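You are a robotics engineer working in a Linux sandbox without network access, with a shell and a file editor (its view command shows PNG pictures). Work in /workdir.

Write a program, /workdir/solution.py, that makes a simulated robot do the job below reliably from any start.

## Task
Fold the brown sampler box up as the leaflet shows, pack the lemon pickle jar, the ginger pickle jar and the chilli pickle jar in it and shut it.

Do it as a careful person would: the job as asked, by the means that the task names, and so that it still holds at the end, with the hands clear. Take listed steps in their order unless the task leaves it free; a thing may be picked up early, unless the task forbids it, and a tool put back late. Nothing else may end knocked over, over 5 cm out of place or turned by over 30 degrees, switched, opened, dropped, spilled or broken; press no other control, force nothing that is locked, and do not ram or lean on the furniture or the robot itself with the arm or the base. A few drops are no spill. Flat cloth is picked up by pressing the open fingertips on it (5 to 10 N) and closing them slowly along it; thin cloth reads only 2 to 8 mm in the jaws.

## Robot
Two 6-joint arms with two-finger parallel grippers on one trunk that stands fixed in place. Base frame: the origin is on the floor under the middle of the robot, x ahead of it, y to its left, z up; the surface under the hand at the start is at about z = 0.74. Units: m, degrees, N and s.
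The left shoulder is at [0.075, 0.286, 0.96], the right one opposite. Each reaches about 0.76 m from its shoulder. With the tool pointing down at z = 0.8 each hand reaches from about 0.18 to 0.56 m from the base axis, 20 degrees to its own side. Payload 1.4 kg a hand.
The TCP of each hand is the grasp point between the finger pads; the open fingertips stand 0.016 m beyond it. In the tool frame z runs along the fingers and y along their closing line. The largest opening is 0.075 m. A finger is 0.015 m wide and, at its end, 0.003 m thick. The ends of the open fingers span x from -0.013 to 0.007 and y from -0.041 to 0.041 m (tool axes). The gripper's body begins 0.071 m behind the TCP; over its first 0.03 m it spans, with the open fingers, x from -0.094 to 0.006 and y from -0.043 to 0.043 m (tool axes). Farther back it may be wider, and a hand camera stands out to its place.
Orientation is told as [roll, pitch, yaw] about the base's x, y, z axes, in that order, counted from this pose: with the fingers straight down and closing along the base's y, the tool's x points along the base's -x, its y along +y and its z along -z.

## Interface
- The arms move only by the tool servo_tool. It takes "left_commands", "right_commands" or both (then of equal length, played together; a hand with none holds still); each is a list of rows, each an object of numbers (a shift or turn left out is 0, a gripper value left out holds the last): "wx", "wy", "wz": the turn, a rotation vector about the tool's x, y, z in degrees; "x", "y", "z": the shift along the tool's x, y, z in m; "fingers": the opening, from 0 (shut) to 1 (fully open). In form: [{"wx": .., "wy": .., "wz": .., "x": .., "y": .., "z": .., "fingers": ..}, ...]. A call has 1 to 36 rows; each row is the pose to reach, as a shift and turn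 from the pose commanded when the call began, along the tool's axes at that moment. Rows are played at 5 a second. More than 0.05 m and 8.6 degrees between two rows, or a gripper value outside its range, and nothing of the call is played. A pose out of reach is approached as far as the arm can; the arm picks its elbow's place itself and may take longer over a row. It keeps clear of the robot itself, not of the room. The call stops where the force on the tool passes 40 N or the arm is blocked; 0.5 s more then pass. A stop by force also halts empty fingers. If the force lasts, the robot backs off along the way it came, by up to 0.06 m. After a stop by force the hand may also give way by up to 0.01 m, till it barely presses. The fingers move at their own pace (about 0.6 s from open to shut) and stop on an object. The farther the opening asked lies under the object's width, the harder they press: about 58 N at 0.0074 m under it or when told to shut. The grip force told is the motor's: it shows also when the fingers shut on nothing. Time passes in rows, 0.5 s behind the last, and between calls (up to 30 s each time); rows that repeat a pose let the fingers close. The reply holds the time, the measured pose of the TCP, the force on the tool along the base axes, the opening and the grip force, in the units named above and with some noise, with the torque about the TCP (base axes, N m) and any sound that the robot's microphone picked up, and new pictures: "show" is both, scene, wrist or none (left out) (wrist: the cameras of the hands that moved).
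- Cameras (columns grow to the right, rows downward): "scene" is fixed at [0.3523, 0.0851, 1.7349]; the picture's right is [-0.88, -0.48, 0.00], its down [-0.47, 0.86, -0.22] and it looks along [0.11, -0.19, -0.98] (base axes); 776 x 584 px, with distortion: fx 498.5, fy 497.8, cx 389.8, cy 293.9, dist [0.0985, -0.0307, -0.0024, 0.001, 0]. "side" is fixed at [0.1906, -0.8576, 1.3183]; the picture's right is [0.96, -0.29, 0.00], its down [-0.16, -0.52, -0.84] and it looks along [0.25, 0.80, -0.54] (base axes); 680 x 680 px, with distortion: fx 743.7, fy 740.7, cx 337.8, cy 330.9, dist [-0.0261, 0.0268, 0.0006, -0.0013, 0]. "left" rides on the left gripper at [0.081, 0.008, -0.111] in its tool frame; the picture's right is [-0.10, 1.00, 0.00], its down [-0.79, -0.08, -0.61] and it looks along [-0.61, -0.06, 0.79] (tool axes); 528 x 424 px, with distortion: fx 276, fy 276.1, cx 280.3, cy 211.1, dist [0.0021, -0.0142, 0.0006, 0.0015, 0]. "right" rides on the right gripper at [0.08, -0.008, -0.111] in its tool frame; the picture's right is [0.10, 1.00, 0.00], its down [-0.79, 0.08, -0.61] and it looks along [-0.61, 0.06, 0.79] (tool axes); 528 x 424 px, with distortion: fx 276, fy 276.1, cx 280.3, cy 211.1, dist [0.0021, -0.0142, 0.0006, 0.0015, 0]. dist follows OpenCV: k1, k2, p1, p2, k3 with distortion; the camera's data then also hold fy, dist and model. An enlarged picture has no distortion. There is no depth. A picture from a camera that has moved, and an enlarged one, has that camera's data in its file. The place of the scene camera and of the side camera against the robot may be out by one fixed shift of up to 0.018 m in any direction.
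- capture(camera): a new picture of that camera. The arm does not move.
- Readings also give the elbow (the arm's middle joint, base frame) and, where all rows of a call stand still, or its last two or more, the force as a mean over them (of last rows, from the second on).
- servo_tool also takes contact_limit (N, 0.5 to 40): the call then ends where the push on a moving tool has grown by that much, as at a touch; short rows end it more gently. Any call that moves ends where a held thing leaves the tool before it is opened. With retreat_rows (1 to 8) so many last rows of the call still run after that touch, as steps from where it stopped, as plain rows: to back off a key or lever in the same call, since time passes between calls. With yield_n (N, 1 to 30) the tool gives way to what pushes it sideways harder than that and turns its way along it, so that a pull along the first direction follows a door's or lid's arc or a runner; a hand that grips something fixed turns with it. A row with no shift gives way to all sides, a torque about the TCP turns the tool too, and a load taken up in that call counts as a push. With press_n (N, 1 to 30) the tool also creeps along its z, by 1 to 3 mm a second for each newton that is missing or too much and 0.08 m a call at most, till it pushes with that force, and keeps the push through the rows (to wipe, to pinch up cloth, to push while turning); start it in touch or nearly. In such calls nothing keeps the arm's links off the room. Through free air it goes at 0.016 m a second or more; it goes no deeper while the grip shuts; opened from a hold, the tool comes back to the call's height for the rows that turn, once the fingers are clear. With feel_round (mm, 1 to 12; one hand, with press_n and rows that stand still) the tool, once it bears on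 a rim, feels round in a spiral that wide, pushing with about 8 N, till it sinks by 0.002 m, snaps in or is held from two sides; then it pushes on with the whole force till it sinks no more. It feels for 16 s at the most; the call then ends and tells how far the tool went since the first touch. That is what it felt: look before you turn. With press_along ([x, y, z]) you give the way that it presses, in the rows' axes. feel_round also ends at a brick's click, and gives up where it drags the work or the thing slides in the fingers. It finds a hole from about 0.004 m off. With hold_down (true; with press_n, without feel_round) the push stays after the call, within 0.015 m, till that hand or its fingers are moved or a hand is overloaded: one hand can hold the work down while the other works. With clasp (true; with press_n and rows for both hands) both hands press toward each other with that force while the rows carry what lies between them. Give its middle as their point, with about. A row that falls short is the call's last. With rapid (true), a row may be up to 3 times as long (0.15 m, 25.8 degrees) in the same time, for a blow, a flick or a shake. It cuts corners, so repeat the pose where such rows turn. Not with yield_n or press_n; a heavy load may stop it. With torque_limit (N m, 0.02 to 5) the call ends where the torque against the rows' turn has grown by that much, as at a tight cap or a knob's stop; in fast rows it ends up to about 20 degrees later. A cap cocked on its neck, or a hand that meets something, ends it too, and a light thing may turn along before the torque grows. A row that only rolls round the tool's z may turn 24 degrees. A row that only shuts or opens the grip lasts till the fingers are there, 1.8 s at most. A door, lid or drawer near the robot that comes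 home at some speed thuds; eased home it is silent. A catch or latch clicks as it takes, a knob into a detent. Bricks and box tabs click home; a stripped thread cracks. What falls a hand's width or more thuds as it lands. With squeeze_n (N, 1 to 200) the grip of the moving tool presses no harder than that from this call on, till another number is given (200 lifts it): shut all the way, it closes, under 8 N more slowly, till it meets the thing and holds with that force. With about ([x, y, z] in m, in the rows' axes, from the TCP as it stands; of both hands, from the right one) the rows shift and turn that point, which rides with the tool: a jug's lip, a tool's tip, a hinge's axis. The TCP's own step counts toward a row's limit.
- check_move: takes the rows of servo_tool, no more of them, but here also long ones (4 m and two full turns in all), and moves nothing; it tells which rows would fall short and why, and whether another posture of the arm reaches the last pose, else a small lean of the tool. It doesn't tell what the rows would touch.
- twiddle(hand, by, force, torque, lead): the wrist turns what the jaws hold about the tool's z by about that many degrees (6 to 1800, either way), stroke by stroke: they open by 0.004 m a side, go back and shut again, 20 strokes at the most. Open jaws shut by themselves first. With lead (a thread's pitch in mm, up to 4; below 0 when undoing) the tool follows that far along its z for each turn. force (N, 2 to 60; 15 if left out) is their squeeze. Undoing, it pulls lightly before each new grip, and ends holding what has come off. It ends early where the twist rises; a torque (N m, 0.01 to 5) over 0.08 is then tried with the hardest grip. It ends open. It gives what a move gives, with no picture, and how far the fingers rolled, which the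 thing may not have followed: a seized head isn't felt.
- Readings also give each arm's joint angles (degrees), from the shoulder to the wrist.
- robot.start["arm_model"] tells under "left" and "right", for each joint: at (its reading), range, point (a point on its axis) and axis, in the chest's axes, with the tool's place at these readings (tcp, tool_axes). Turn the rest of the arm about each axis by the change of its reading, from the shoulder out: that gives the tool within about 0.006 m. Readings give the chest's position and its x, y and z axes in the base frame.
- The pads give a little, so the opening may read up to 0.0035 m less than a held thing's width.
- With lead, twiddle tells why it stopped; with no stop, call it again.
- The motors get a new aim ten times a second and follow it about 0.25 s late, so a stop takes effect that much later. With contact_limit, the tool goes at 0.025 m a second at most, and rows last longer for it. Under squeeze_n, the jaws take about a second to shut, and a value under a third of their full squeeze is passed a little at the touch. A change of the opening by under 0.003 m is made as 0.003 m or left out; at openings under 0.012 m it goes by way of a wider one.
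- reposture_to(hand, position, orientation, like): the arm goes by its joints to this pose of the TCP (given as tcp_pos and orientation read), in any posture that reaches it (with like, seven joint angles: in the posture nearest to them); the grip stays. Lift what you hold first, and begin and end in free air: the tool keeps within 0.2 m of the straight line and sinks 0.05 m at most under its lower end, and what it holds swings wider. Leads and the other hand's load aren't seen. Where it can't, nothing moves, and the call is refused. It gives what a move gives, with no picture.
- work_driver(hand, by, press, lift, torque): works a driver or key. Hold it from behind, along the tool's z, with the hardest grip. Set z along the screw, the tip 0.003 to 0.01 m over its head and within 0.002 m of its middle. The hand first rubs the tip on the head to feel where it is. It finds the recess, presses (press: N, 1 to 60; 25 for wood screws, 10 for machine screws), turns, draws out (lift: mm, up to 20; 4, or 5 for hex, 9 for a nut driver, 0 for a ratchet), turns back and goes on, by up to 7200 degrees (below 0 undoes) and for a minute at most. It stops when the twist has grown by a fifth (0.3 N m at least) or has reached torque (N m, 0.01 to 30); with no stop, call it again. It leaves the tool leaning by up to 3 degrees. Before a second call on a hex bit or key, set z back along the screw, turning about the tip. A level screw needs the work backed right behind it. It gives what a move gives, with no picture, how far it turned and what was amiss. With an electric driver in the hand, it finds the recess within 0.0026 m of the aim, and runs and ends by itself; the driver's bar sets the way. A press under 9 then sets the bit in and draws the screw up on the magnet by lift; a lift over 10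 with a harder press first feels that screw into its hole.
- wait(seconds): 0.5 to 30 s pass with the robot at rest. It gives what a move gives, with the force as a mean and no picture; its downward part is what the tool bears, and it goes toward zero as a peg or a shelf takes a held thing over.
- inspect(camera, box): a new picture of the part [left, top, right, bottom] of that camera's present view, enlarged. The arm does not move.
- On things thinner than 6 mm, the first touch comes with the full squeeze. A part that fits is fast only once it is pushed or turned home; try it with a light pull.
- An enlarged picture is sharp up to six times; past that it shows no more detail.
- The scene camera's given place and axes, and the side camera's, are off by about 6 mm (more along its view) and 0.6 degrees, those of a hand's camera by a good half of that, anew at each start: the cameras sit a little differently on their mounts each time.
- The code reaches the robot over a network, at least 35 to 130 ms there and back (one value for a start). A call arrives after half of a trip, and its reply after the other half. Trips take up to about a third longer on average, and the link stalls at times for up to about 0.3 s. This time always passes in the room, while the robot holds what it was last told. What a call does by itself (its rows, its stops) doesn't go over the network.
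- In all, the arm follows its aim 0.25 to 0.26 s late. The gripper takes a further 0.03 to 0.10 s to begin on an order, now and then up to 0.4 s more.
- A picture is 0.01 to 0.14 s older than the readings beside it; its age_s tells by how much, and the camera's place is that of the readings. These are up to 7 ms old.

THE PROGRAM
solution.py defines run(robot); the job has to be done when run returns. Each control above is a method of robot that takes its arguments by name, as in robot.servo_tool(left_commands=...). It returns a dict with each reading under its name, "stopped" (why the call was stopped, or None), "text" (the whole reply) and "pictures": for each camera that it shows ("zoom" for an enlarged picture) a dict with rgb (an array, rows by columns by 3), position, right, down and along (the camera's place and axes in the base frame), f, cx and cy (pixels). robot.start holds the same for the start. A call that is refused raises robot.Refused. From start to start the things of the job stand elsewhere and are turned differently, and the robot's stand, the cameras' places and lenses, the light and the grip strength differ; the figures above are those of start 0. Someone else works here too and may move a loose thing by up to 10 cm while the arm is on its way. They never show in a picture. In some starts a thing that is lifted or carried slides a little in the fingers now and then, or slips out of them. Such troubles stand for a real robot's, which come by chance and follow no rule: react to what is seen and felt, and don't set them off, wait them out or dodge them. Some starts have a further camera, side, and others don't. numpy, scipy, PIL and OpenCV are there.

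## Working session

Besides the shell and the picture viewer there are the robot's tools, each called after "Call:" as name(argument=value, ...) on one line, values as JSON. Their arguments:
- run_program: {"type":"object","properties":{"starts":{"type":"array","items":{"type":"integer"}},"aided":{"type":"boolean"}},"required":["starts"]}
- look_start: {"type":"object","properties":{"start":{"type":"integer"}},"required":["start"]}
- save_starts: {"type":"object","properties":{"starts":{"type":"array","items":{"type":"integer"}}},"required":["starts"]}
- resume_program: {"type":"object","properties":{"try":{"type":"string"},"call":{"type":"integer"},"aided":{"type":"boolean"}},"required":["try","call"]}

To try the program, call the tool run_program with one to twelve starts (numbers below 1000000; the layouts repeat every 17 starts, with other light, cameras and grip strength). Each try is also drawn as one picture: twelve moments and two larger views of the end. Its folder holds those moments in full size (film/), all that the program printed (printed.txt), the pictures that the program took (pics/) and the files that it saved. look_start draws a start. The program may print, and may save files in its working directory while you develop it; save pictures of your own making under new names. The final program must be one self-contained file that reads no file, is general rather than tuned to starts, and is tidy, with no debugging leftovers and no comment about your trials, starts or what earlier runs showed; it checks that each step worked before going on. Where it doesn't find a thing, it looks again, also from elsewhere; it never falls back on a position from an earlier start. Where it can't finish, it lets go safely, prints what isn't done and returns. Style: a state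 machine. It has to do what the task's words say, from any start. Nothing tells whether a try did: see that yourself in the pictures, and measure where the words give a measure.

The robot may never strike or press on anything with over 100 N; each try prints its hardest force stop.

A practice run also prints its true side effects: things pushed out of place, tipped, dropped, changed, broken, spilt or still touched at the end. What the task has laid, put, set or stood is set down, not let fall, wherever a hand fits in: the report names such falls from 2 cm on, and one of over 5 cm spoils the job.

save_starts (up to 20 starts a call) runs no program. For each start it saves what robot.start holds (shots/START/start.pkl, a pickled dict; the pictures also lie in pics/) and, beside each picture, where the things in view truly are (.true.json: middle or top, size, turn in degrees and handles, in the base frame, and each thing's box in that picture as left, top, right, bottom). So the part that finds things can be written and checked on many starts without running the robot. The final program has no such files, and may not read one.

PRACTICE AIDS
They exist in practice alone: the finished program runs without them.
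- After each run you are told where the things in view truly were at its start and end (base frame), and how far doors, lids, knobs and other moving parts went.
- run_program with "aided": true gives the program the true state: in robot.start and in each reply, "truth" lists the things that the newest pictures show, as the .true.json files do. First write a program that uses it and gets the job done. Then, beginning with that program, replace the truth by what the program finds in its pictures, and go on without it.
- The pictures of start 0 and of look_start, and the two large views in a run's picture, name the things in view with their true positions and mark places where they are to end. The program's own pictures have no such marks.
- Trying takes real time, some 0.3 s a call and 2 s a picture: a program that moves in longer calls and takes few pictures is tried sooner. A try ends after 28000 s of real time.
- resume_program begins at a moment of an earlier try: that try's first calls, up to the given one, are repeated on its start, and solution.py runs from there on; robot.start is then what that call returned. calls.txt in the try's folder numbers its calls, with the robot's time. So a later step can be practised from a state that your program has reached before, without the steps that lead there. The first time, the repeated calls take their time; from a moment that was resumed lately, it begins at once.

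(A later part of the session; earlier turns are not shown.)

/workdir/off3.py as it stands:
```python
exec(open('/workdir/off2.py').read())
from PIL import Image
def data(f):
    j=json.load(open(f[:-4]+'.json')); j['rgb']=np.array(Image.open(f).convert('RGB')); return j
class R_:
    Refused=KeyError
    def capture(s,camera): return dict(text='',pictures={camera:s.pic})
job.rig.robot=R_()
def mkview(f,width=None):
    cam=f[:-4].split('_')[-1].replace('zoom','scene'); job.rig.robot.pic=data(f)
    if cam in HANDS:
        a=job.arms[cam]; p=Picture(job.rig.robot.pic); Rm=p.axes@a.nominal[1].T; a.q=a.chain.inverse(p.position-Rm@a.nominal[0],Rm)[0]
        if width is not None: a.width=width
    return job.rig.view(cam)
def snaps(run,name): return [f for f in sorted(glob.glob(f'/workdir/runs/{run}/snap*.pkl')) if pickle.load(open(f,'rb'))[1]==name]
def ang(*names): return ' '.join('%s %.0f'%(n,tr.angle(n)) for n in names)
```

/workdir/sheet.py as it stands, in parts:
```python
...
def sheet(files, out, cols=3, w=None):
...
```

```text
truly, at the end (base frame, m): brown sampler box middle [0.38, -0.025, 0.741], turned 164.0 degrees; lemon pickle jar middle [0.424, -0.015, 0.763], turned 147.0 degrees; brown sampler box inside top [0.379, -0.027, 0.743], turned 164.0 degrees; ginger pickle jar middle [0.374, -0.064, 0.763], turned -129.0 degrees; chilli pickle jar middle [0.367, 0.007, 0.763], turned -169.0 degrees; brown sampler box right front ear middle [0.352, 0.07, 0.766], turned to 89.6 degrees (shut 90.0, open 0.0); brown sampler box wall top middle [0.403, 0.055, 0.79], turned to 91.9 degrees (shut 90.0, open 0.0); brown sampler box front wall middle [0.404, 0.058, 0.766], turned to 89.4 degrees (shut 90.0, open 0.0); brown sampler box lid flap middle [0.4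, 0.047, 0.77], turned to 87.1 degrees (shut 90.0, open 0.0); brown sampler box inner wall middle [0.402, 0.052, 0.766], turned to 87.3 degrees (shut 90.0, open 0.0); brown sampler box right side middle [0.301, -0.003, 0.766], turned to 89.7 degrees (shut 90.0, open 0.0); brown sampler box right lid wing middle [0.306, -0.008, 0.771], turned to 94.5 degrees (shut 90.0, open 0.0); brown sampler box left front ear middle [0.453, 0.041, 0.766], turned to 89.6 degrees (shut 90.0, open 0.0); brown sampler box lid middle [0.378, -0.032, 0.79], turned to 92.6 degrees (shut 90.0, open 0.0); leaflet middle [0.599, -0.317, 0.873], turned -144.0 degrees; brown sampler box back wall middle [0.355, -0.109, 0.766], turned to 87.4 degrees (shut 90.0, open 0.0)
truly, parts that move: brown sampler box back wall turns from 90 (shut) to 0 (open) degrees: -0 at the start, -1.6 to 90.6 on the way, 87.4 at the end; brown sampler box right back ear turns from 90 (shut) to 0 (open) degrees: 0 at the start, -17 to 92.6 on the way, 89.7 at the end; brown sampler box right side turns from 90 (shut) to 0 (open) degrees: 0 at the start, 0 to 143.7 on the way, 89.7 at the end; brown sampler box left back ear turns from 90 (shut) to 0 (open) degrees: 0 at the start, -21.3 to 92.6 on the way, 89.7 at the end; brown sampler box left side turns from 90 (shut) to 0 (open) degrees: 0 at the start, 0 to 145.3 on the way, 89.7 at the end; brown sampler box lid turns from 90 (shut) to 0 (open) degrees: 0 at the start, -2.9 to 94.7 on the way, 92.6 at the end; brown sampler box right lid wing turns from 90 (shut) to 0 (open) degrees: 0 at the start, -0.4 to 172 on the way, 94.5 at the end; brown sampler box front wall turns from 90 (shut) to 0 (open) degrees: -0 at the start, -0 to 90.5 on the way, 89.4 at the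 end
lower_lid: stopped in row 7 (right hand): the force on the tool passed its limit at 40 N (the readings are from after the stop); the commanded pose is now the measured one
The box is folded, packed and shut.

start 282: the program ran to its end; ended at 1010 s after 363 calls; force stops 0; side effects: none; picture: runs/135_start282/film.png
truly, at the start (base frame, m): brown sampler box middle [0.443, 0.019, 0.741], turned 140.0 degrees; lemon pickle jar middle [0.639, 0.212, 0.76], turned -66.0 degrees; brown sampler box inside top [0.442, 0.018, 0.743], turned 140.0 degrees; ginger pickle jar middle [0.679, 0.127, 0.76], turned 172.0 degrees; chilli pickle jar middle [0.747, -0.003, 0.76], turned -141.0 degrees; brown sampler box right side middle [0.362, 0.087, 0.741], turned to 0.0 degrees (shut 90.0, open 0.0); brown sampler box right lid wing middle [0.229, -0.089, 0.741], turned to 0.0 degrees (shut 90.0, open 0.0); brown sampler box right back ear middle [0.291, 0.001, 0.741], turned to 0.0 degrees (shut 90.0, open 0.0); brown sampler box right front ear middle [0.434, 0.173, 0.741], turned to -0.0 degrees (shut 90.0, open 0.0); brown sampler box lid middle [0.305, -0.148, 0.741], turned to 0.0 degrees (shut 90.0, open 0.0); brown sampler box back wall middle [0.372, -0.067, 0.741], turned to -0.0 degrees (shut 90.0, open 0.0); brown sampler box lid flap middle [0.24, -0.226, 0.741], turned to 0.0 degrees (shut 90.0, open 0.0); brown sampler box left lid wing middle [0.377, -0.212, 0.741], turned to 0.0 degrees (shut 90.0, open 0.0); brown sampler box front wall middle [0.514, 0.105, 0.741], turned to -0.0 degrees (shut 90.0, open 0.0); brown sampler box left back ear middle [0.454, -0.134, 0.741], turned to 0.0 degrees (shut 90.0, open 0.0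); brown sampler box wall top middle [0.532, 0.126, 0.741], turned to -0.0 degrees (shut 90.0, open 0.0)
truly, at the end (base frame, m): brown sampler box middle [0.409, 0.01, 0.741], turned 161.0 degrees; lemon pickle jar middle [0.454, 0.014, 0.763], turned -67.0 degrees; brown sampler box inside top [0.409, 0.008, 0.743], turned 161.0 degrees; ginger pickle jar middle [0.402, -0.03, 0.763], turned 178.0 degrees; chilli pickle jar middle [0.401, 0.038, 0.763], turned -166.0 degrees; brown sampler box right front ear middle [0.387, 0.106, 0.766], turned to 89.6 degrees (shut 90.0, open 0.0); brown sampler box wall top middle [0.437, 0.089, 0.79], turned to 91.9 degrees (shut 90.0, open 0.0); brown sampler box right side middle [0.332, 0.037, 0.766], turned to 89.7 degrees (shut 90.0, open 0.0); brown sampler box front wall middle [0.438, 0.092, 0.766], turned to 89.4 degrees (shut 90.0, open 0.0); brown sampler box right lid wing middle [0.337, 0.031, 0.772], turned to 94.9 degrees (shut 90.0, open 0.0); brown sampler box lid flap middle [0.434, 0.081, 0.771], turned to 87.1 degrees (shut 90.0, open 0.0); brown sampler box inner wall middle [0.436, 0.085, 0.766], turned to 87.3 degrees (shut 90.0, open 0.0); brown sampler box lid middle [0.407, 0.003, 0.791], turned to 92.5 degrees (shut 90.0, open 0.0); brown sampler box left front ear middle [0.486, 0.071, 0.766], turned to 89.6 degrees (shut 90.0, open 0.0); brown sampler box right back ear middle [0.331, -0.051, 0.766], turned to 89.4 degrees (shut 90.0, open 0.0); leaflet middle [0.608, -0.298, 0.873], turned -152.0 degrees
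truly, parts that move: brown sampler box right side turns from 90 (shut) to 0 (open) degrees: 0 at the start, 0 to 143.7 on the way, 89.7 at the end; brown sampler box right lid wing turns from 90 (shut) to 0 (open) degrees: 0 at the start, 0 to 172 on the way, 94.9 at the end; brown sampler box right back ear turns from 90 (shut) to 0 (open) degrees: 0 at the start, -17 to 108.5 on the way, 89.4 at the end; brown sampler box right front ear turns from 90 (shut) to 0 (open) degrees: -0 at the start, -16.7 to 90 on the way, 89.6 at the end; brown sampler box lid turns from 90 (shut) to 0 (open) degrees: 0 at the start, -2.8 to 94.6 on the way, 92.5 at the end; brown sampler box back wall turns from 90 (shut) to 0 (open) degrees: -0 at the start, -1.7 to 90.5 on the way, 87.4 at the end; brown sampler box lid flap turns from 90 (shut) to 0 (open) degrees: 0 at the start, -3.5 to 146.3 on the way, 87.1 at the end; brown sampler box left lid wing turns from 90 (shut) to 0 (open) degrees: 0 at the start, 0 to 172 on the way, 94.8 at the end
The box is folded, packed and shut.

start 283: the program ran to its end; ended at 957 s after 409 calls; force stops 1, the hardest at 40 N; side effects: none; picture: runs/135_start283/film.png
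truly, at the start (base frame, m): brown sampler box middle [0.409, -0.085, 0.741], turned 140.0 degrees; lemon pickle jar middle [0.552, 0.082, 0.76], turned 103.0 degrees; brown sampler box inside top [0.408, -0.086, 0.743], turned 140.0 degrees; ginger pickle jar middle [0.499, 0.156, 0.76], turned -120.0 degrees; chilli pickle jar middle [0.634, 0.183, 0.76], turned 136.0 degrees; brown sampler box back wall middle [0.337, -0.17, 0.741], turned to -0.0 degrees (shut 90.0, open 0.0); brown sampler box right back ear middle [0.256, -0.102, 0.741], turned to 0.0 degrees (shut 90.0, open 0.0); brown sampler box right side middle [0.327, -0.017, 0.741], turned to 0.0 degrees (shut 90.0, open 0.0); brown sampler box lid middle [0.269, -0.251, 0.741], turned to 0.0 degrees (shut 90.0, open 0.0); brown sampler box right lid wing middle [0.193, -0.192, 0.741], turned to 0.0 degrees (shut 90.0, open 0.0); brown sampler box left back ear middle [0.419, -0.238, 0.741], turned to 0.0 degrees (shut 90.0, open 0.0); brown sampler box left side middle [0.49, -0.153, 0.741], turned to 0.0 degrees (shut 90.0, open 0.0); brown sampler box left lid wing middle [0.34, -0.315, 0.741], turned to 0.0 degrees (shut 90.0, open 0.0); brown sampler box front wall middle [0.48, 0.0, 0.741], turned to -0.0 degrees (shut 90.0, open 0.0); brown sampler box right front ear middle [0.4, 0.069, 0.741], turned to -0.0 degrees (shut 90.0, open 0.0); brown sampler box lid flap middle [0.204, -0.329, 0.741], turned to 0.0 degrees (shut 90.0, open 0.0)
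truly, at the end (base frame, m): brown sampler box middle [0.401, 0.016, 0.741], turned 164.0 degrees; lemon pickle jar middle [0.447, 0.024, 0.763], turned 120.0 degrees; brown sampler box inside top [0.401, 0.014, 0.743], turned 164.0 degrees; ginger pickle jar middle [0.397, -0.023, 0.763], turned -108.0 degrees; chilli pickle jar middle [0.389, 0.045, 0.763], turned 141.0 degrees; brown sampler box right front ear middle [0.374, 0.111, 0.766], turned to 89.6 degrees (shut 90.0, open 0.0); brown sampler box wall top middle [0.424, 0.096, 0.79], turned to 92.4 degrees (shut 90.0, open 0.0); brown sampler box front wall middle [0.425, 0.099, 0.766], turned to 89.4 degrees (shut 90.0, open 0.0); brown sampler box right side middle [0.323, 0.039, 0.766], turned to 89.7 degrees (shut 90.0, open 0.0); brown sampler box inner wall middle [0.423, 0.093, 0.766], turned to 86.7 degrees (shut 90.0, open 0.0); brown sampler box lid flap middle [0.422, 0.088, 0.768], turned to 86.5 degrees (shut 90.0, open 0.0); brown sampler box right lid wing middle [0.328, 0.033, 0.771], turned to 96.7 degrees (shut 90.0, open 0.0); brown sampler box lid middle [0.399, 0.009, 0.789], turned to 93.2 degrees (shut 90.0, open 0.0); brown sampler box left front ear middle [0.475, 0.082, 0.766], turned to 89.6 degrees (shut 90.0, open 0.0); leaflet middle [0.587, -0.33, 0.873], turned -152.0 degrees; brown sampler box left lid wing middle [0.473, -0.009, 0.77], turned to 94.4 degrees (shut 90.0, open 0.0)
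truly, parts that move: brown sampler box back wall turns from 90 (shut) to 0 (open) degrees: -0 at the start, -1.7 to 90.7 on the way, 87.5 at the end; brown sampler box right back ear turns from 90 (shut) to 0 (open) degrees: 0 at the start, -17.1 to 112.2 on the way, 89.4 at the end; brown sampler box right side turns from 90 (shut) to 0 (open) degrees: 0 at the start, 0 to 143.7 on the way, 89.7 at the end; brown sampler box lid turns from 90 (shut) to 0 (open) degrees: 0 at the start, -2.9 to 94.7 on the way, 93.2 at the end; brown sampler box right lid wing turns from 90 (shut) to 0 (open) degrees: 0 at the start, 0 to 172 on the way, 96.7 at the end; brown sampler box left back ear turns from 90 (shut) to 0 (open) degrees: 0 at the start, -17.2 to 96.1 on the way, 89.4 at the end; brown sampler box left side turns from 90 (shut) to 0 (open) degrees: 0 at the start, 0 to 143.7 on the way, 89.7 at the end; brown sampler box left lid wing turns from 90 (shut) to 0 (open) degrees: 0 at the start, -0.1 to 172 on the way, 94.4 at the end
claw_wall: stopped in row 1 (right hand): the force on the tool passed its limit at 40 N (the readings are from after the stop); the commanded pose is now the measured one
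The box is folded, packed and shut.

start 278: the program ran to its end; ended at 1029 s after 397 calls; force stops 1, the hardest at 40 N; side effects: none; picture: runs/135_start278/film.png
truly, at the start (base frame, m): brown sampler box middle [0.31, -0.193, 0.741], turned 141.0 degrees; lemon pickle jar middle [0.668, -0.008, 0.76], turned 36.0 degrees; brown sampler box inside top [0.309, -0.194, 0.743], turned 141.0 degrees; ginger pickle jar middle [0.493, 0.093, 0.76], turned -131.0 degrees; chilli pickle jar middle [0.538, -0.091, 0.76], turned 83.0 degrees; brown sampler box left side middle [0.392, -0.26, 0.741], turned to 0.0 degrees (shut 90.0, open 0.0); brown sampler box left back ear middle [0.322, -0.345, 0.741], turned to 0.0 degrees (shut 90.0, open 0.0); brown sampler box left front ear middle [0.464, -0.173, 0.741], turned to -0.0 degrees (shut 90.0, open 0.0); leaflet middle [0.424, -0.474, 0.873], turned -137.0 degrees; brown sampler box right front ear middle [0.3, -0.038, 0.741], turned to -0.0 degrees (shut 90.0, open 0.0); brown sampler box back wall middle [0.24, -0.279, 0.741], turned to -0.0 degrees (shut 90.0, open 0.0); brown sampler box front wall middle [0.381, -0.107, 0.741], turned to -0.0 degrees (shut 90.0, open 0.0); brown sampler box wall top middle [0.399, -0.085, 0.741], turned to -0.0 degrees (shut 90.0, open 0.0); brown sampler box inner wall middle [0.416, -0.064, 0.741], turned to 0.0 degrees (shut 90.0, open 0.0); brown sampler box right side middle [0.228, -0.125, 0.741], turned to 0.0 degrees (shut 90.0, open 0.0); brown sampler box left lid wing middle [0.245, -0.424, 0.741], turned to 0.0 degrees (shut 90.0, open 0.0)
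truly, at the end (base frame, m): brown sampler box middle [0.384, -0.014, 0.741], turned 162.0 degrees; lemon pickle jar middle [0.377, 0.015, 0.763], turned 1.0 degrees; brown sampler box inside top [0.384, -0.016, 0.743], turned 162.0 degrees; ginger pickle jar middle [0.433, -0.005, 0.763], turned -114.0 degrees; chilli pickle jar middle [0.384, -0.053, 0.763], turned 115.0 degrees; leaflet middle [0.424, -0.474, 0.873], turned -137.0 degrees; brown sampler box right front ear middle [0.36, 0.082, 0.766], turned to 89.6 degrees (shut 90.0, open 0.0); brown sampler box wall top middle [0.41, 0.065, 0.79], turned to 92.5 degrees (shut 90.0, open 0.0); brown sampler box front wall middle [0.411, 0.069, 0.766], turned to 89.4 degrees (shut 90.0, open 0.0); brown sampler box inner wall middle [0.409, 0.062, 0.766], turned to 86.7 degrees (shut 90.0, open 0.0); brown sampler box lid flap middle [0.407, 0.058, 0.768], turned to 86.4 degrees (shut 90.0, open 0.0); brown sampler box right side middle [0.306, 0.011, 0.766], turned to 89.7 degrees (shut 90.0, open 0.0); brown sampler box right lid wing middle [0.31, 0.006, 0.77], turned to 92.9 degrees (shut 90.0, open 0.0); brown sampler box left front ear middle [0.46, 0.049, 0.766], turned to 89.6 degrees (shut 90.0, open 0.0); brown sampler box lid middle [0.382, -0.021, 0.789], turned to 93.3 degrees (shut 90.0, open 0.0); brown sampler box back wall middle [0.357, -0.097, 0.766], turned to 87.5 degrees (shut 90.0, open 0.0)
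truly, parts that move: brown sampler box left side turns from 90 (shut) to 0 (open) degrees: 0 at the start, 0 to 144.7 on the way, 89.7 at the end; brown sampler box left back ear turns from 90 (shut) to 0 (open) degrees: 0 at the start, -19.6 to 94.2 on the way, 89.4 at the end; brown sampler box left front ear turns from 90 (shut) to 0 (open) degrees: -0 at the start, -19.2 to 90.8 on the way, 89.6 at the end; brown sampler box right front ear turns from 90 (shut) to 0 (open) degrees: -0 at the start, -14.7 to 90.1 on the way, 89.6 at the end; brown sampler box back wall turns from 90 (shut) to 0 (open) degrees: -0 at the start, -1.7 to 90.6 on the way, 87.5 at the end; brown sampler box front wall turns from 90 (shut) to 0 (open) degrees: -0 at the start, -0 to 90.5 on the way, 89.4 at the end; brown sampler box wall top turns from 90 (shut) to 0 (open) degrees: -0 at the start, -0.4 to 92.5 on the way, 92.5 at the end; brown sampler box inner wall turns from 90 (shut) to 0 (open) degrees: 0 at the start, 0 to 109.8 on the way, 86.7 at the end
front_ears: stopped in row 2 (right hand): the force on the tool passed its limit at 40 N (the readings are from after the stop); the commanded pose is now the measured one
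The box is folded, packed and shut.

start 274: the program ran to its end; ended at 1015 s after 425 calls; force stops 0; side effects: none; picture: runs/135_start274/film.png
truly, at the start (base frame, m): brown sampler box middle [0.342, -0.08, 0.741], turned 158.0 degrees; lemon pickle jar middle [0.546, 0.018, 0.76], turned -157.0 degrees; brown sampler box inside top [0.342, -0.082, 0.743], turned 158.0 degrees; ginger pickle jar middle [0.542, 0.15, 0.76], turned 4.0 degrees; chilli pickle jar middle [0.601, -0.056, 0.76], turned 177.0 degrees; brown sampler box back wall middle [0.302, -0.184, 0.741], turned to -0.0 degrees (shut 90.0, open 0.0); brown sampler box left back ear middle [0.4, -0.222, 0.741], turned to 0.0 degrees (shut 90.0, open 0.0); brown sampler box left side middle [0.441, -0.119, 0.741], turned to 0.0 degrees (shut 90.0, open 0.0); brown sampler box inner wall middle [0.404, 0.075, 0.741], turned to 0.0 degrees (shut 90.0, open 0.0); brown sampler box right front ear middle [0.285, 0.063, 0.741], turned to -0.0 degrees (shut 90.0, open 0.0); brown sampler box wall top middle [0.394, 0.049, 0.741], turned to -0.0 degrees (shut 90.0, open 0.0); brown sampler box front wall middle [0.383, 0.023, 0.741], turned to -0.0 degrees (shut 90.0, open 0.0); brown sampler box lid middle [0.263, -0.283, 0.741], turned to 0.0 degrees (shut 90.0, open 0.0); brown sampler box right back ear middle [0.203, -0.145, 0.741], turned to 0.0 degrees (shut 90.0, open 0.0); brown sampler box left lid wing middle [0.351, -0.321, 0.741], turned to 0.0 degrees (shut 90.0, open 0.0); brown sampler box right side middle [0.244, -0.042, 0.741], turned to 0.0 degrees (shut 90.0, open 0.0)
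truly, at the end (base frame, m): brown sampler box middle [0.393, -0.009, 0.741], turned 167.0 degrees; lemon pickle jar middle [0.392, -0.048, 0.763], turned -131.0 degrees; brown sampler box inside top [0.393, -0.01, 0.743], turned 167.0 degrees; ginger pickle jar middle [0.385, 0.021, 0.763], turned -48.0 degrees; chilli pickle jar middle [0.437, 0.001, 0.763], turned 148.0 degrees; leaflet middle [0.462, -0.433, 0.873], turned -124.0 degrees; brown sampler box right front ear middle [0.362, 0.085, 0.766], turned to 89.6 degrees (shut 90.0, open 0.0); brown sampler box wall top middle [0.413, 0.073, 0.79], turned to 92.2 degrees (shut 90.0, open 0.0); brown sampler box front wall middle [0.413, 0.076, 0.766], turned to 89.4 degrees (shut 90.0, open 0.0); brown sampler box inner wall middle [0.412, 0.069, 0.766], turned to 87.0 degrees (shut 90.0, open 0.0); brown sampler box lid flap middle [0.411, 0.064, 0.769], turned to 86.7 degrees (shut 90.0, open 0.0); brown sampler box right side middle [0.314, 0.01, 0.766], turned to 89.7 degrees (shut 90.0, open 0.0); brown sampler box right lid wing middle [0.319, 0.005, 0.771], turned to 94.7 degrees (shut 90.0, open 0.0); brown sampler box left front ear middle [0.464, 0.06, 0.766], turned to 89.6 degrees (shut 90.0, open 0.0); brown sampler box lid middle [0.392, -0.016, 0.79], turned to 93.0 degrees (shut 90.0, open 0.0); brown sampler box back wall middle [0.373, -0.094, 0.766], turned to 87.5 degrees (shut 90.0, open 0.0)
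truly, parts that move: brown sampler box back wall turns from 90 (shut) to 0 (open) degrees: -0 at the start, -1.7 to 90.6 on the way, 87.5 at the end; brown sampler box left back ear turns from 90 (shut) to 0 (open) degrees: 0 at the start, -14.7 to 92.5 on the way, 89.8 at the end; brown sampler box left side turns from 90 (shut) to 0 (open) degrees: 0 at the start, 0 to 143.1 on the way, 89.7 at the end; brown sampler box inner wall turns from 90 (shut) to 0 (open) degrees: 0 at the start, -0.1 to 109.6 on the way, 87 at the end; brown sampler box right front ear turns from 90 (shut) to 0 (open) degrees: -0 at the start, -19.5 to 90 on the way, 89.6 at the end; brown sampler box wall top turns from 90 (shut) to 0 (open) degrees: -0 at the start, -0.4 to 92.2 on the way, 92.2 at the end; brown sampler box front wall turns from 90 (shut) to 0 (open) degrees: -0 at the start, -0.1 to 90.5 on the way, 89.4 at the end; brown sampler box lid turns from 90 (shut) to 0 (open) degrees: 0 at the start, -2.9 to 94.7 on the way, 93 at the end
wings: the near wing does not stay in
The box is folded, packed and shut.

start 275: the program ran to its end; ended at 868 s after 349 calls; force stops 0; side effects: none; picture: runs/135_start275/film.png
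truly, at the start (base frame, m): brown sampler box middle [0.433, -0.123, 0.741], turned 160.0 degrees; lemon pickle jar middle [0.723, 0.001, 0.76], turned 47.0 degrees; brown sampler box inside top [0.433, -0.124, 0.743], turned 160.0 degrees; ginger pickle jar middle [0.615, 0.078, 0.76], turned 175.0 degrees; chilli pickle jar middle [0.593, 0.179, 0.76], turned 28.0 degrees; brown sampler box right back ear middle [0.296, -0.19, 0.741], turned to 0.0 degrees (shut 90.0, open 0.0); brown sampler box back wall middle [0.395, -0.227, 0.741], turned to -0.0 degrees (shut 90.0, open 0.0); brown sampler box right side middle [0.334, -0.086, 0.741], turned to 0.0 degrees (shut 90.0, open 0.0); brown sampler box right front ear middle [0.373, 0.019, 0.741], turned to -0.0 degrees (shut 90.0, open 0.0); brown sampler box right lid wing middle [0.267, -0.297, 0.741], turned to 0.0 degrees (shut 90.0, open 0.0); brown sampler box lid middle [0.359, -0.327, 0.741], turned to 0.0 degrees (shut 90.0, open 0.0); brown sampler box left back ear middle [0.495, -0.263, 0.741], turned to 0.0 degrees (shut 90.0, open 0.0); brown sampler box left side middle [0.533, -0.159, 0.741], turned to 0.0 degrees (shut 90.0, open 0.0); brown sampler box front wall middle [0.472, -0.018, 0.741], turned to -0.0 degrees (shut 90.0, open 0.0); brown sampler box inner wall middle [0.491, 0.034, 0.741], turned to 0.0 degrees (shut 90.0, open 0.0); brown sampler box wall top middle [0.481, 0.008, 0.741], turned to -0.0 degrees (shut 90.0, open 0.0)
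truly, at the end (base frame, m): brown sampler box middle [0.413, -0.012, 0.741], turned 170.0 degrees; lemon pickle jar middle [0.404, 0.02, 0.763], turned 14.0 degrees; brown sampler box inside top [0.412, -0.014, 0.743], turned 170.0 degrees; ginger pickle jar middle [0.409, -0.05, 0.763], turned -164.0 degrees; chilli pickle jar middle [0.458, 0.004, 0.763], turned 39.0 degrees; brown sampler box right front ear middle [0.376, 0.079, 0.766], turned to 89.6 degrees (shut 90.0, open 0.0); brown sampler box wall top middle [0.428, 0.07, 0.79], turned to 92.5 degrees (shut 90.0, open 0.0); brown sampler box front wall middle [0.428, 0.073, 0.766], turned to 89.4 degrees (shut 90.0, open 0.0); brown sampler box inner wall middle [0.427, 0.066, 0.766], turned to 86.6 degrees (shut 90.0, open 0.0); brown sampler box lid flap middle [0.426, 0.062, 0.768], turned to 86.4 degrees (shut 90.0, open 0.0); brown sampler box right side middle [0.332, 0.003, 0.766], turned to 89.7 degrees (shut 90.0, open 0.0); brown sampler box right lid wing middle [0.336, -0.002, 0.77], turned to 90.6 degrees (shut 90.0, open 0.0); brown sampler box left front ear middle [0.479, 0.061, 0.766], turned to 89.6 degrees (shut 90.0, open 0.0); brown sampler box lid middle [0.411, -0.019, 0.789], turned to 93.3 degrees (shut 90.0, open 0.0); tube connector middle [-0.008, -0.524, 0.746], turned -45.0 degrees; brown sampler box right back ear middle [0.344, -0.084, 0.766], turned to 89.5 degrees (shut 90.0, open 0.0)
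truly, parts that move: brown sampler box right back ear turns from 90 (shut) to 0 (open) degrees: 0 at the start, -16.7 to 107.8 on the way, 89.5 at the end; brown sampler box back wall turns from 90 (shut) to 0 (open) degrees: -0 at the start, -1.8 to 90.6 on the way, 87.5 at the end; brown sampler box right side turns from 90 (shut) to 0 (open) degrees: 0 at the start, 0 to 143.5 on the way, 89.7 at the end; brown sampler box right front ear turns from 90 (shut) to 0 (open) degrees: -0 at the start, -16.3 to 90.6 on the way, 89.6 at the end; brown sampler box right lid wing turns from 90 (shut) to 0 (open) degrees: 0 at the start, 0 to 167.2 on the way, 90.6 at the end; brown sampler box lid turns from 90 (shut) to 0 (open) degrees: 0 at the start, -2.9 to 94.7 on the way, 93.3 at the end; brown sampler box left back ear turns from 90 (shut) to 0 (open) degrees: 0 at the start, -17.8 to 93.8 on the way, 89.4 at the end; brown sampler box left side turns from 90 (shut) to 0 (open) degrees: 0 at the start, 0 to 143.9 on the way, 89.7 at the end
The box is folded, packed and shut.

start 272: the program ran to its end; ended at 813 s after 350 calls; force stops 0; side effects: none; picture: runs/135_start272/film.png
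truly, at the start (base frame, m): brown sampler box middle [0.341, -0.12, 0.741], turned 148.0 degrees; lemon pickle jar middle [0.472, 0.058, 0.76], turned 74.0 degrees; brown sampler box inside top [0.34, -0.122, 0.743], turned 148.0 degrees; ginger pickle jar middle [0.641, -0.131, 0.76], turned -167.0 degrees; chilli pickle jar middle [0.616, 0.123, 0.76], turned -70.0 degrees; brown sampler box back wall middle [0.282, -0.215, 0.741], turned to -0.0 degrees (shut 90.0, open 0.0); brown sampler box left back ear middle [0.372, -0.27, 0.741], turned to 0.0 degrees (shut 90.0, open 0.0); brown sampler box left side middle [0.431, -0.176, 0.741], turned to 0.0 degrees (shut 90.0, open 0.0); brown sampler box right front ear middle [0.31, 0.031, 0.741], turned to -0.0 degrees (shut 90.0, open 0.0); brown sampler box right back ear middle [0.192, -0.158, 0.741], turned to 0.0 degrees (shut 90.0, open 0.0); brown sampler box right side middle [0.25, -0.064, 0.741], turned to 0.0 degrees (shut 90.0, open 0.0); brown sampler box lid middle [0.226, -0.305, 0.741], turned to 0.0 degrees (shut 90.0, open 0.0); brown sampler box left lid wing middle [0.306, -0.358, 0.741], turned to 0.0 degrees (shut 90.0, open 0.0); brown sampler box front wall middle [0.399, -0.026, 0.741], turned to -0.0 degrees (shut 90.0, open 0.0); brown sampler box left front ear middle [0.49, -0.081, 0.741], turned to -0.0 degrees (shut 90.0, open 0.0); brown sampler box inner wall middle [0.429, 0.021, 0.741], turned to 0.0 degrees (shut 90.0, open 0.0)
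truly, at the end (base frame, m): brown sampler box middle [0.4, -0.008, 0.741], turned 166.0 degrees; lemon pickle jar middle [0.447, 0.004, 0.763], turned 100.0 degrees; brown sampler box inside top [0.4, -0.009, 0.743], turned 166.0 degrees; ginger pickle jar middle [0.395, -0.048, 0.763], turned 173.0 degrees; chilli pickle jar middle [0.384, 0.021, 0.763], turned -56.0 degrees; brown sampler box wall top middle [0.42, 0.074, 0.79], turned to 91.6 degrees (shut 90.0, open 0.0); brown sampler box front wall middle [0.42, 0.077, 0.766], turned to 89.4 degrees (shut 90.0, open 0.0); brown sampler box inner wall middle [0.419, 0.07, 0.766], turned to 87.6 degrees (shut 90.0, open 0.0); brown sampler box lid flap middle [0.418, 0.065, 0.769], turned to 86.6 degrees (shut 90.0, open 0.0); brown sampler box right side middle [0.321, 0.011, 0.766], turned to 89.6 degrees (shut 90.0, open 0.0); brown sampler box right lid wing middle [0.325, 0.006, 0.771], turned to 93.2 degrees (shut 90.0, open 0.0); brown sampler box left front ear middle [0.471, 0.061, 0.766], turned to 89.6 degrees (shut 90.0, open 0.0); brown sampler box lid middle [0.398, -0.015, 0.79], turned to 93.1 degrees (shut 90.0, open 0.0); brown sampler box back wall middle [0.38, -0.093, 0.766], turned to 87.5 degrees (shut 90.0, open 0.0); brown sampler box right back ear middle [0.328, -0.076, 0.766], turned to 89.4 degrees (shut 90.0, open 0.0); leaflet middle [0.655, -0.447, 0.873], turned -126.0 degrees
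truly, parts that move: brown sampler box back wall turns from 90 (shut) to 0 (open) degrees: -0 at the start, -1.6 to 90.5 on the way, 87.5 at the end; brown sampler box left back ear turns from 90 (shut) to 0 (open) degrees: 0 at the start, -17.9 to 101.2 on the way, 89.7 at the end; brown sampler box left side turns from 90 (shut) to 0 (open) degrees: 0 at the start, 0 to 144 on the way, 89.6 at the end; brown sampler box right front ear turns from 90 (shut) to 0 (open) degrees: -0 at the start, -14.1 to 90.2 on the way, 89.6 at the end; brown sampler box right back ear turns from 90 (shut) to 0 (open) degrees: 0 at the start, -14.4 to 96.3 on the way, 89.4 at the end; brown sampler box right side turns from 90 (shut) to 0 (open) degrees: 0 at the start, 0 to 142.9 on the way, 89.6 at the end; brown sampler box lid turns from 90 (shut) to 0 (open) degrees: 0 at the start, -2.8 to 94.2 on the way, 93.1 at the end; brown sampler box left lid wing turns from 90 (shut) to 0 (open) degrees: 0 at the start, 0 to 172 on the way, 94.4 at the end
The box is folded, packed and shut.

start 280: the program ran to its end; ended at 862 s after 349 calls; force stops 0; side effects: none; picture: runs/135_start280/film.png
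truly, at the start (base frame, m): brown sampler box middle [0.323, -0.123, 0.741], turned 142.0 degrees; lemon pickle jar middle [0.524, 0.084, 0.76], turned -119.0 degrees; brown sampler box inside top [0.322, -0.124, 0.743], turned 142.0 degrees; ginger pickle jar middle [0.63, 0.023, 0.76], turned 20.0 degrees; chilli pickle jar middle [0.655, -0.084, 0.76], turned -9.0 degrees; brown sampler box right front ear middle [0.308, 0.031, 0.741], turned to -0.0 degrees (shut 90.0, open 0.0); brown sampler box back wall middle [0.255, -0.211, 0.741], turned to -0.0 degrees (shut 90.0, open 0.0); brown sampler box inner wall middle [0.425, 0.009, 0.741], turned to 0.0 degrees (shut 90.0, open 0.0); brown sampler box wall top middle [0.408, -0.013, 0.741], turned to -0.0 degrees (shut 90.0, open 0.0); brown sampler box right side middle [0.239, -0.058, 0.741], turned to 0.0 degrees (shut 90.0, open 0.0); brown sampler box left side middle [0.407, -0.188, 0.741], turned to 0.0 degrees (shut 90.0, open 0.0); brown sampler box front wall middle [0.391, -0.035, 0.741], turned to -0.0 degrees (shut 90.0, open 0.0); brown sampler box right back ear middle [0.172, -0.146, 0.741], turned to 0.0 degrees (shut 90.0, open 0.0); brown sampler box left back ear middle [0.34, -0.275, 0.741], turned to 0.0 degrees (shut 90.0, open 0.0); brown sampler box lid middle [0.191, -0.295, 0.741], turned to 0.0 degrees (shut 90.0, open 0.0); brown sampler box left front ear middle [0.476, -0.099, 0.741], turned to -0.0 degrees (shut 90.0, open 0.0)
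truly, at the end (base frame, m): brown sampler box middle [0.398, -0.012, 0.741], turned 166.0 degrees; lemon pickle jar middle [0.396, -0.05, 0.763], turned -98.0 degrees; brown sampler box inside top [0.398, -0.014, 0.743], turned 166.0 degrees; ginger pickle jar middle [0.384, 0.016, 0.763], turned 42.0 degrees; chilli pickle jar middle [0.442, -0.002, 0.763], turned -32.0 degrees; brown sampler box right front ear middle [0.367, 0.081, 0.766], turned to 89.6 degrees (shut 90.0, open 0.0); brown sampler box wall top middle [0.418, 0.069, 0.79], turned to 92.7 degrees (shut 90.0, open 0.0); brown sampler box front wall middle [0.419, 0.072, 0.766], turned to 89.4 degrees (shut 90.0, open 0.0); brown sampler box inner wall middle [0.417, 0.065, 0.766], turned to 86.4 degrees (shut 90.0, open 0.0); brown sampler box lid flap middle [0.416, 0.061, 0.768], turned to 86.4 degrees (shut 90.0, open 0.0); brown sampler box right side middle [0.319, 0.007, 0.766], turned to 89.7 degrees (shut 90.0, open 0.0); brown sampler box right lid wing middle [0.324, 0.002, 0.77], turned to 94.4 degrees (shut 90.0, open 0.0); brown sampler box left front ear middle [0.469, 0.056, 0.766], turned to 89.6 degrees (shut 90.0, open 0.0); brown sampler box lid middle [0.396, -0.019, 0.789], turned to 93.3 degrees (shut 90.0, open 0.0); leaflet middle [0.602, -0.399, 0.873], turned -147.0 degrees; brown sampler box back wall middle [0.377, -0.097, 0.766], turned to 87.5 degrees (shut 90.0, open 0.0)
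truly, parts that move: brown sampler box right front ear turns from 90 (shut) to 0 (open) degrees: -0 at the start, -13.6 to 90 on the way, 89.6 at the end; brown sampler box back wall turns from 90 (shut) to 0 (open) degrees: -0 at the start, -1.7 to 90.5 on the way, 87.5 at the end; brown sampler box inner wall turns from 90 (shut) to 0 (open) degrees: 0 at the start, -0.1 to 109.2 on the way, 86.4 at the end; brown sampler box wall top turns from 90 (shut) to 0 (open) degrees: -0 at the start, -0.4 to 92.7 on the way, 92.7 at the end; brown sampler box right side turns from 90 (shut) to 0 (open) degrees: 0 at the start, 0 to 142.7 on the way, 89.7 at the end; brown sampler box left side turns from 90 (shut) to 0 (open) degrees: 0 at the start, 0 to 144.4 on the way, 89.7 at the end; brown sampler box front wall turns from 90 (shut) to 0 (open) degrees: -0 at the start, -0.1 to 90.5 on the way, 89.4 at the end; brown sampler box right back ear turns from 90 (shut) to 0 (open) degrees: 0 at the start, -13.9 to 124.1 on the way, 89.7 at the end
The box is folded, packed and shut.

start 284: the program ran to its end; ended at 874 s after 377 calls; force stops 0; side effects: none; picture: runs/135_start284/film.png
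truly, at the start (base frame, m): brown sampler box middle [0.327, -0.128, 0.741], turned 125.0 degrees; lemon pickle jar middle [0.685, 0.043, 0.76], turned 141.0 degrees; brown sampler box inside top [0.326, -0.129, 0.743], turned 125.0 degrees; ginger pickle jar middle [0.528, 0.029, 0.76], turned 2.0 degrees; chilli pickle jar middle [0.493, 0.122, 0.76], turned 64.0 degrees; brown sampler box left side middle [0.388, -0.215, 0.741], turned to 0.0 degrees (shut 90.0, open 0.0); brown sampler box left back ear middle [0.297, -0.278, 0.741], turned to 0.0 degrees (shut 90.0, open 0.0); brown sampler box back wall middle [0.236, -0.192, 0.741], turned to -0.0 degrees (shut 90.0, open 0.0); brown sampler box right front ear middle [0.359, 0.023, 0.741], turned to -0.0 degrees (shut 90.0, open 0.0); brown sampler box left front ear middle [0.48, -0.15, 0.741], turned to -0.0 degrees (shut 90.0, open 0.0); brown sampler box front wall middle [0.418, -0.064, 0.741], turned to -0.0 degrees (shut 90.0, open 0.0); brown sampler box right side middle [0.266, -0.041, 0.741], turned to -0.0 degrees (shut 90.0, open 0.0); brown sampler box left lid wing middle [0.201, -0.333, 0.741], turned to 0.0 degrees (shut 90.0, open 0.0); brown sampler box right back ear middle [0.176, -0.104, 0.741], turned to 0.0 degrees (shut 90.0, open 0.0); brown sampler box lid middle [0.149, -0.252, 0.741], turned to 0.0 degrees (shut 90.0, open 0.0); brown sampler box wall top middle [0.441, -0.048, 0.741], turned to -0.0 degrees (shut 90.0, open 0.0)
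truly, at the end (base frame, m): brown sampler box middle [0.405, -0.01, 0.741], turned 169.0 degrees; lemon pickle jar middle [0.392, 0.017, 0.763], turned 161.0 degrees; brown sampler box inside top [0.404, -0.012, 0.743], turned 169.0 degrees; ginger pickle jar middle [0.45, 0.004, 0.763], turned 30.0 degrees; chilli pickle jar middle [0.401, -0.048, 0.763], turned 84.0 degrees; brown sampler box right front ear middle [0.369, 0.082, 0.766], turned to 89.6 degrees (shut 90.0, open 0.0); leaflet middle [0.539, -0.413, 0.873], turned -129.0 degrees; brown sampler box wall top middle [0.42, 0.072, 0.79], turned to 92.9 degrees (shut 90.0, open 0.0); brown sampler box front wall middle [0.421, 0.075, 0.766], turned to 89.4 degrees (shut 90.0, open 0.0); brown sampler box inner wall middle [0.42, 0.068, 0.766], turned to 86.2 degrees (shut 90.0, open 0.0); brown sampler box lid flap middle [0.419, 0.064, 0.767], turned to 86.2 degrees (shut 90.0, open 0.0); brown sampler box right side middle [0.325, 0.005, 0.766], turned to 89.7 degrees (shut 90.0, open 0.0); brown sampler box right lid wing middle [0.329, 0.0, 0.77], turned to 92.6 degrees (shut 90.0, open 0.0); brown sampler box left front ear middle [0.472, 0.062, 0.766], turned to 89.6 degrees (shut 90.0, open 0.0); brown sampler box lid middle [0.403, -0.017, 0.789], turned to 93.5 degrees (shut 90.0, open 0.0); brown sampler box back wall middle [0.389, -0.096, 0.766], turned to 87.5 degrees (shut 90.0, open 0.0)
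truly, parts that move: brown sampler box left side turns from 90 (shut) to 0 (open) degrees: 0 at the start, 0 to 144.3 on the way, 89.7 at the end; brown sampler box left back ear turns from 90 (shut) to 0 (open) degrees: 0 at the start, -18.6 to 94.7 on the way, 89.8 at the end; brown sampler box back wall turns from 90 (shut) to 0 (open) degrees: -0 at the start, -1.6 to 90.7 on the way, 87.5 at the end; brown sampler box right front ear turns from 90 (shut) to 0 (open) degrees: -0 at the start, -18 to 90.4 on the way, 89.6 at the end; brown sampler box left front ear turns from 90 (shut) to 0 (open) degrees: -0 at the start, -18.2 to 91.3 on the way, 89.6 at the end; brown sampler box front wall turns from 90 (shut) to 0 (open) degrees: -0 at the start, -0.1 to 90.5 on the way, 89.4 at the end; brown sampler box right side turns from 90 (shut) to 0 (open) degrees: -0 at the start, -0 to 144.2 on the way, 89.7 at the end; brown sampler box left lid wing turns from 90 (shut) to 0 (open) degrees: 0 at the start, 0 to 172 on the way, 94.4 at the end
The box is folded, packed and shut.

start 285: the program ran to its end; ended at 895 s after 371 calls; force stops 0; side effects: none; picture: runs/135_start285/film.png
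truly, at the start (base frame, m): brown sampler box middle [0.503, -0.16, 0.741], turned 155.0 degrees; lemon pickle jar middle [0.582, 0.055, 0.76], turned 112.0 degrees; brown sampler box inside top [0.503, -0.162, 0.743], turned 155.0 degrees; ginger pickle jar middle [0.44, 0.176, 0.76], turned 132.0 degrees; chilli pickle jar middle [0.687, -0.004, 0.76], turned 164.0 degrees; brown sampler box right back ear middle [0.361, -0.217, 0.741], turned to 0.0 degrees (shut 90.0, open 0.0); brown sampler box right front ear middle [0.454, -0.014, 0.741], turned to -0.0 degrees (shut 90.0, open 0.0); brown sampler box right side middle [0.407, -0.116, 0.741], turned to 0.0 degrees (shut 90.0, open 0.0); brown sampler box right lid wing middle [0.324, -0.32, 0.741], turned to 0.0 degrees (shut 90.0, open 0.0); brown sampler box back wall middle [0.457, -0.261, 0.741], turned to -0.0 degrees (shut 90.0, open 0.0); brown sampler box lid middle [0.413, -0.358, 0.741], turned to 0.0 degrees (shut 90.0, open 0.0); brown sampler box inner wall middle [0.573, -0.009, 0.741], turned to 0.0 degrees (shut 90.0, open 0.0); brown sampler box wall top middle [0.561, -0.034, 0.741], turned to -0.0 degrees (shut 90.0, open 0.0); brown sampler box front wall middle [0.55, -0.059, 0.741], turned to -0.0 degrees (shut 90.0, open 0.0); brown sampler box left back ear middle [0.553, -0.305, 0.741], turned to 0.0 degrees (shut 90.0, open 0.0); brown sampler box lid flap middle [0.37, -0.45, 0.741], turned to 0.0 degrees (shut 90.0, open 0.0)
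truly, at the end (base frame, m): brown sampler box middle [0.398, -0.015, 0.741], turned 168.0 degrees; lemon pickle jar middle [0.444, -0.001, 0.763], turned 119.0 degrees; brown sampler box inside top [0.398, -0.016, 0.743], turned 168.0 degrees; ginger pickle jar middle [0.395, -0.053, 0.763], turned 122.0 degrees; chilli pickle jar middle [0.387, 0.011, 0.763], turned 177.0 degrees; brown sampler box right front ear middle [0.365, 0.078, 0.766], turned to 89.6 degrees (shut 90.0, open 0.0); brown sampler box wall top middle [0.416, 0.067, 0.79], turned to 92.5 degrees (shut 90.0, open 0.0); brown sampler box front wall middle [0.417, 0.07, 0.766], turned to 89.4 degrees (shut 90.0, open 0.0); brown sampler box lid flap middle [0.414, 0.059, 0.771], turned to 87.3 degrees (shut 90.0, open 0.0); brown sampler box inner wall middle [0.415, 0.063, 0.766], turned to 86.7 degrees (shut 90.0, open 0.0); brown sampler box right side middle [0.319, 0.002, 0.766], turned to 89.7 degrees (shut 90.0, open 0.0); brown sampler box right lid wing middle [0.324, -0.003, 0.772], turned to 95.2 degrees (shut 90.0, open 0.0); brown sampler box left front ear middle [0.467, 0.056, 0.766], turned to 89.6 degrees (shut 90.0, open 0.0); brown sampler box lid middle [0.397, -0.022, 0.791], turned to 92.3 degrees (shut 90.0, open 0.0); brown sampler box back wall middle [0.38, -0.101, 0.766], turned to 87.4 degrees (shut 90.0, open 0.0); brown sampler box right back ear middle [0.328, -0.085, 0.766], turned to 89.4 degrees (shut 90.0, open 0.0)
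truly, parts that move: brown sampler box right back ear turns from 90 (shut) to 0 (open) degrees: 0 at the start, -14.9 to 110.6 on the way, 89.4 at the end; brown sampler box right front ear turns from 90 (shut) to 0 (open) degrees: -0 at the start, -14.6 to 90.4 on the way, 89.6 at the end; brown sampler box right side turns from 90 (shut) to 0 (open) degrees: 0 at the start, 0 to 143.2 on the way, 89.7 at the end; brown sampler box right lid wing turns from 90 (shut) to 0 (open) degrees: 0 at the start, -0.3 to 172 on the way, 95.2 at the end; brown sampler box back wall turns from 90 (shut) to 0 (open) degrees: -0 at the start, -1.6 to 90.5 on the way, 87.4 at the end; brown sampler box lid turns from 90 (shut) to 0 (open) degrees: 0 at the start, -2.9 to 94.7 on the way, 92.3 at the end; brown sampler box inner wall turns from 90 (shut) to 0 (open) degrees: 0 at the start, 0 to 107 on the way, 86.7 at the end; brown sampler box wall top turns from 90 (shut) to 0 (open) degrees: -0 at the start, -0.4 to 92.5 on the way, 92.5 at the end
The box is folded, packed and shut.
```

```bash
cd /workdir
cmp solution.py final135.py && echo same; ls runs/135_start279/pics | tail -40 | tr '\n' ' '; echo; ls runs/135_start279/film; cat sheet.py
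```

```text
same
361_left.json 361_left.png 363_left.json 363_left.png 367_zoom.json 367_zoom.png 368_left.json 368_left.png 372_left.json 372_left.png 374_zoom.json 374_zoom.png 375_scene.json 375_scene.png 377_left.json 377_left.png 380_right.json 380_right.png 385_left.json 385_left.png 386_zoom.json 386_zoom.png 391_zoom.json 391_zoom.png 392_left.json 392_left.png 393_left.json 393_left.png 394_zoom.json 394_zoom.png 400_right.json 400_right.png 416_zoom.json 416_zoom.png 417_left.json 417_left.png 418_left.json 418_left.png 419_zoom.json 419_zoom.png 
00_0s.png
01_33s.png
02_53s.png
03_91s.png
04_140s.png
05_216s.png
06_274s.png
07_414s.png
08_587s.png
09_754s.png
10_827s.png
11_931s.png
import sys, cv2, numpy as np
def sheet(files, out, cols=3, w=None):
    ims=[cv2.imread(f) for f in files]
    if w: ims=[cv2.resize(i,(w,int(i.shape[0]*w/i.shape[1])),interpolation=cv2.INTER_AREA) for i in ims]
    H=max(i.shape[0] for i in ims); W=max(i.shape[1] for i in ims)
    rows=(len(ims)+cols-1)//cols
    S=np.zeros((rows*H,cols*W,3),np.uint8)
    for k,(i,f) in enumerate(zip(ims,files)):
        r,c=divmod(k,cols); S[r*H:r*H+i.shape[0],c*W:c*W+i.shape[1]]=i
        cv2.putText(S,f[-28:],(c*W+3,r*H+14),0,0.45,(0,255,255),1)
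    cv2.imwrite(out,S)
if __name__=='__main__':
    sheet(sys.argv[4:],sys.argv[1],int(sys.argv[2]),int(sys.argv[3]) or None)
```

```bash
cd /workdir && cat t91.py; for s in 279 287; do ls runs/135_start$s/pics | grep png | tail -22 | tr '\n' ' '; echo; done
```

```text
exec(open('/workdir/off3.py').read())
load(snaps('130_start226','press_lid')[0])
for run in sys.argv[1:]:
    last=None
    for f in sorted(glob.glob(f'/workdir/runs/{run}/pics/*_scene.png')):
        v=mkview(f); eye=v.carrier.eye(np.zeros(6)) if False else tr.eye(v); out=[]
        for j in LIDS:
            s=spot_lid(v.picture,eye,j); out.append('%s'%((s[0][:2]*1000).round().astype(int) if s else None))
        print(f.split('/')[-1][:3],*out)
358_zoom.png 359_scene.png 361_left.png 363_left.png 367_zoom.png 368_left.png 372_left.png 374_zoom.png 375_scene.png 377_left.png 380_right.png 385_left.png 386_zoom.png 391_zoom.png 392_left.png 393_left.png 394_zoom.png 400_right.png 416_zoom.png 417_left.png 418_left.png 419_zoom.png 
356_scene.png 358_right.png 362_left.png 364_left.png 369_zoom.png 370_left.png 374_left.png 376_zoom.png 377_scene.png 379_left.png 382_right.png 387_left.png 388_zoom.png 393_zoom.png 394_left.png 395_left.png 396_zoom.png 401_right.png 417_zoom.png 418_left.png 419_left.png 420_zoom.png 
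```

```bash
cd /workdir && python3 sheet.py v/a.png 3 520 runs/135_start279/pics/374_zoom.png runs/135_start279/pics/377_left.png runs/135_start279/pics/417_left.png runs/135_start287/pics/376_zoom.png runs/135_start287/pics/379_left.png runs/135_start287/pics/418_left.png
python3 - <<'P'
import glob,sys
sys.path.insert(0,'/workdir')
from sheet import sheet
fs=[sorted(glob.glob(f'/workdir/runs/135_start{s}/pics/*_zoom.png'))[-1] for s in (279, 287, 288, 282, 283, 278, 274, 275, 272, 280, 284, 285)]
sheet(fs,'/workdir/v/b.png',4,380)
P
```

```text
(no output)
```

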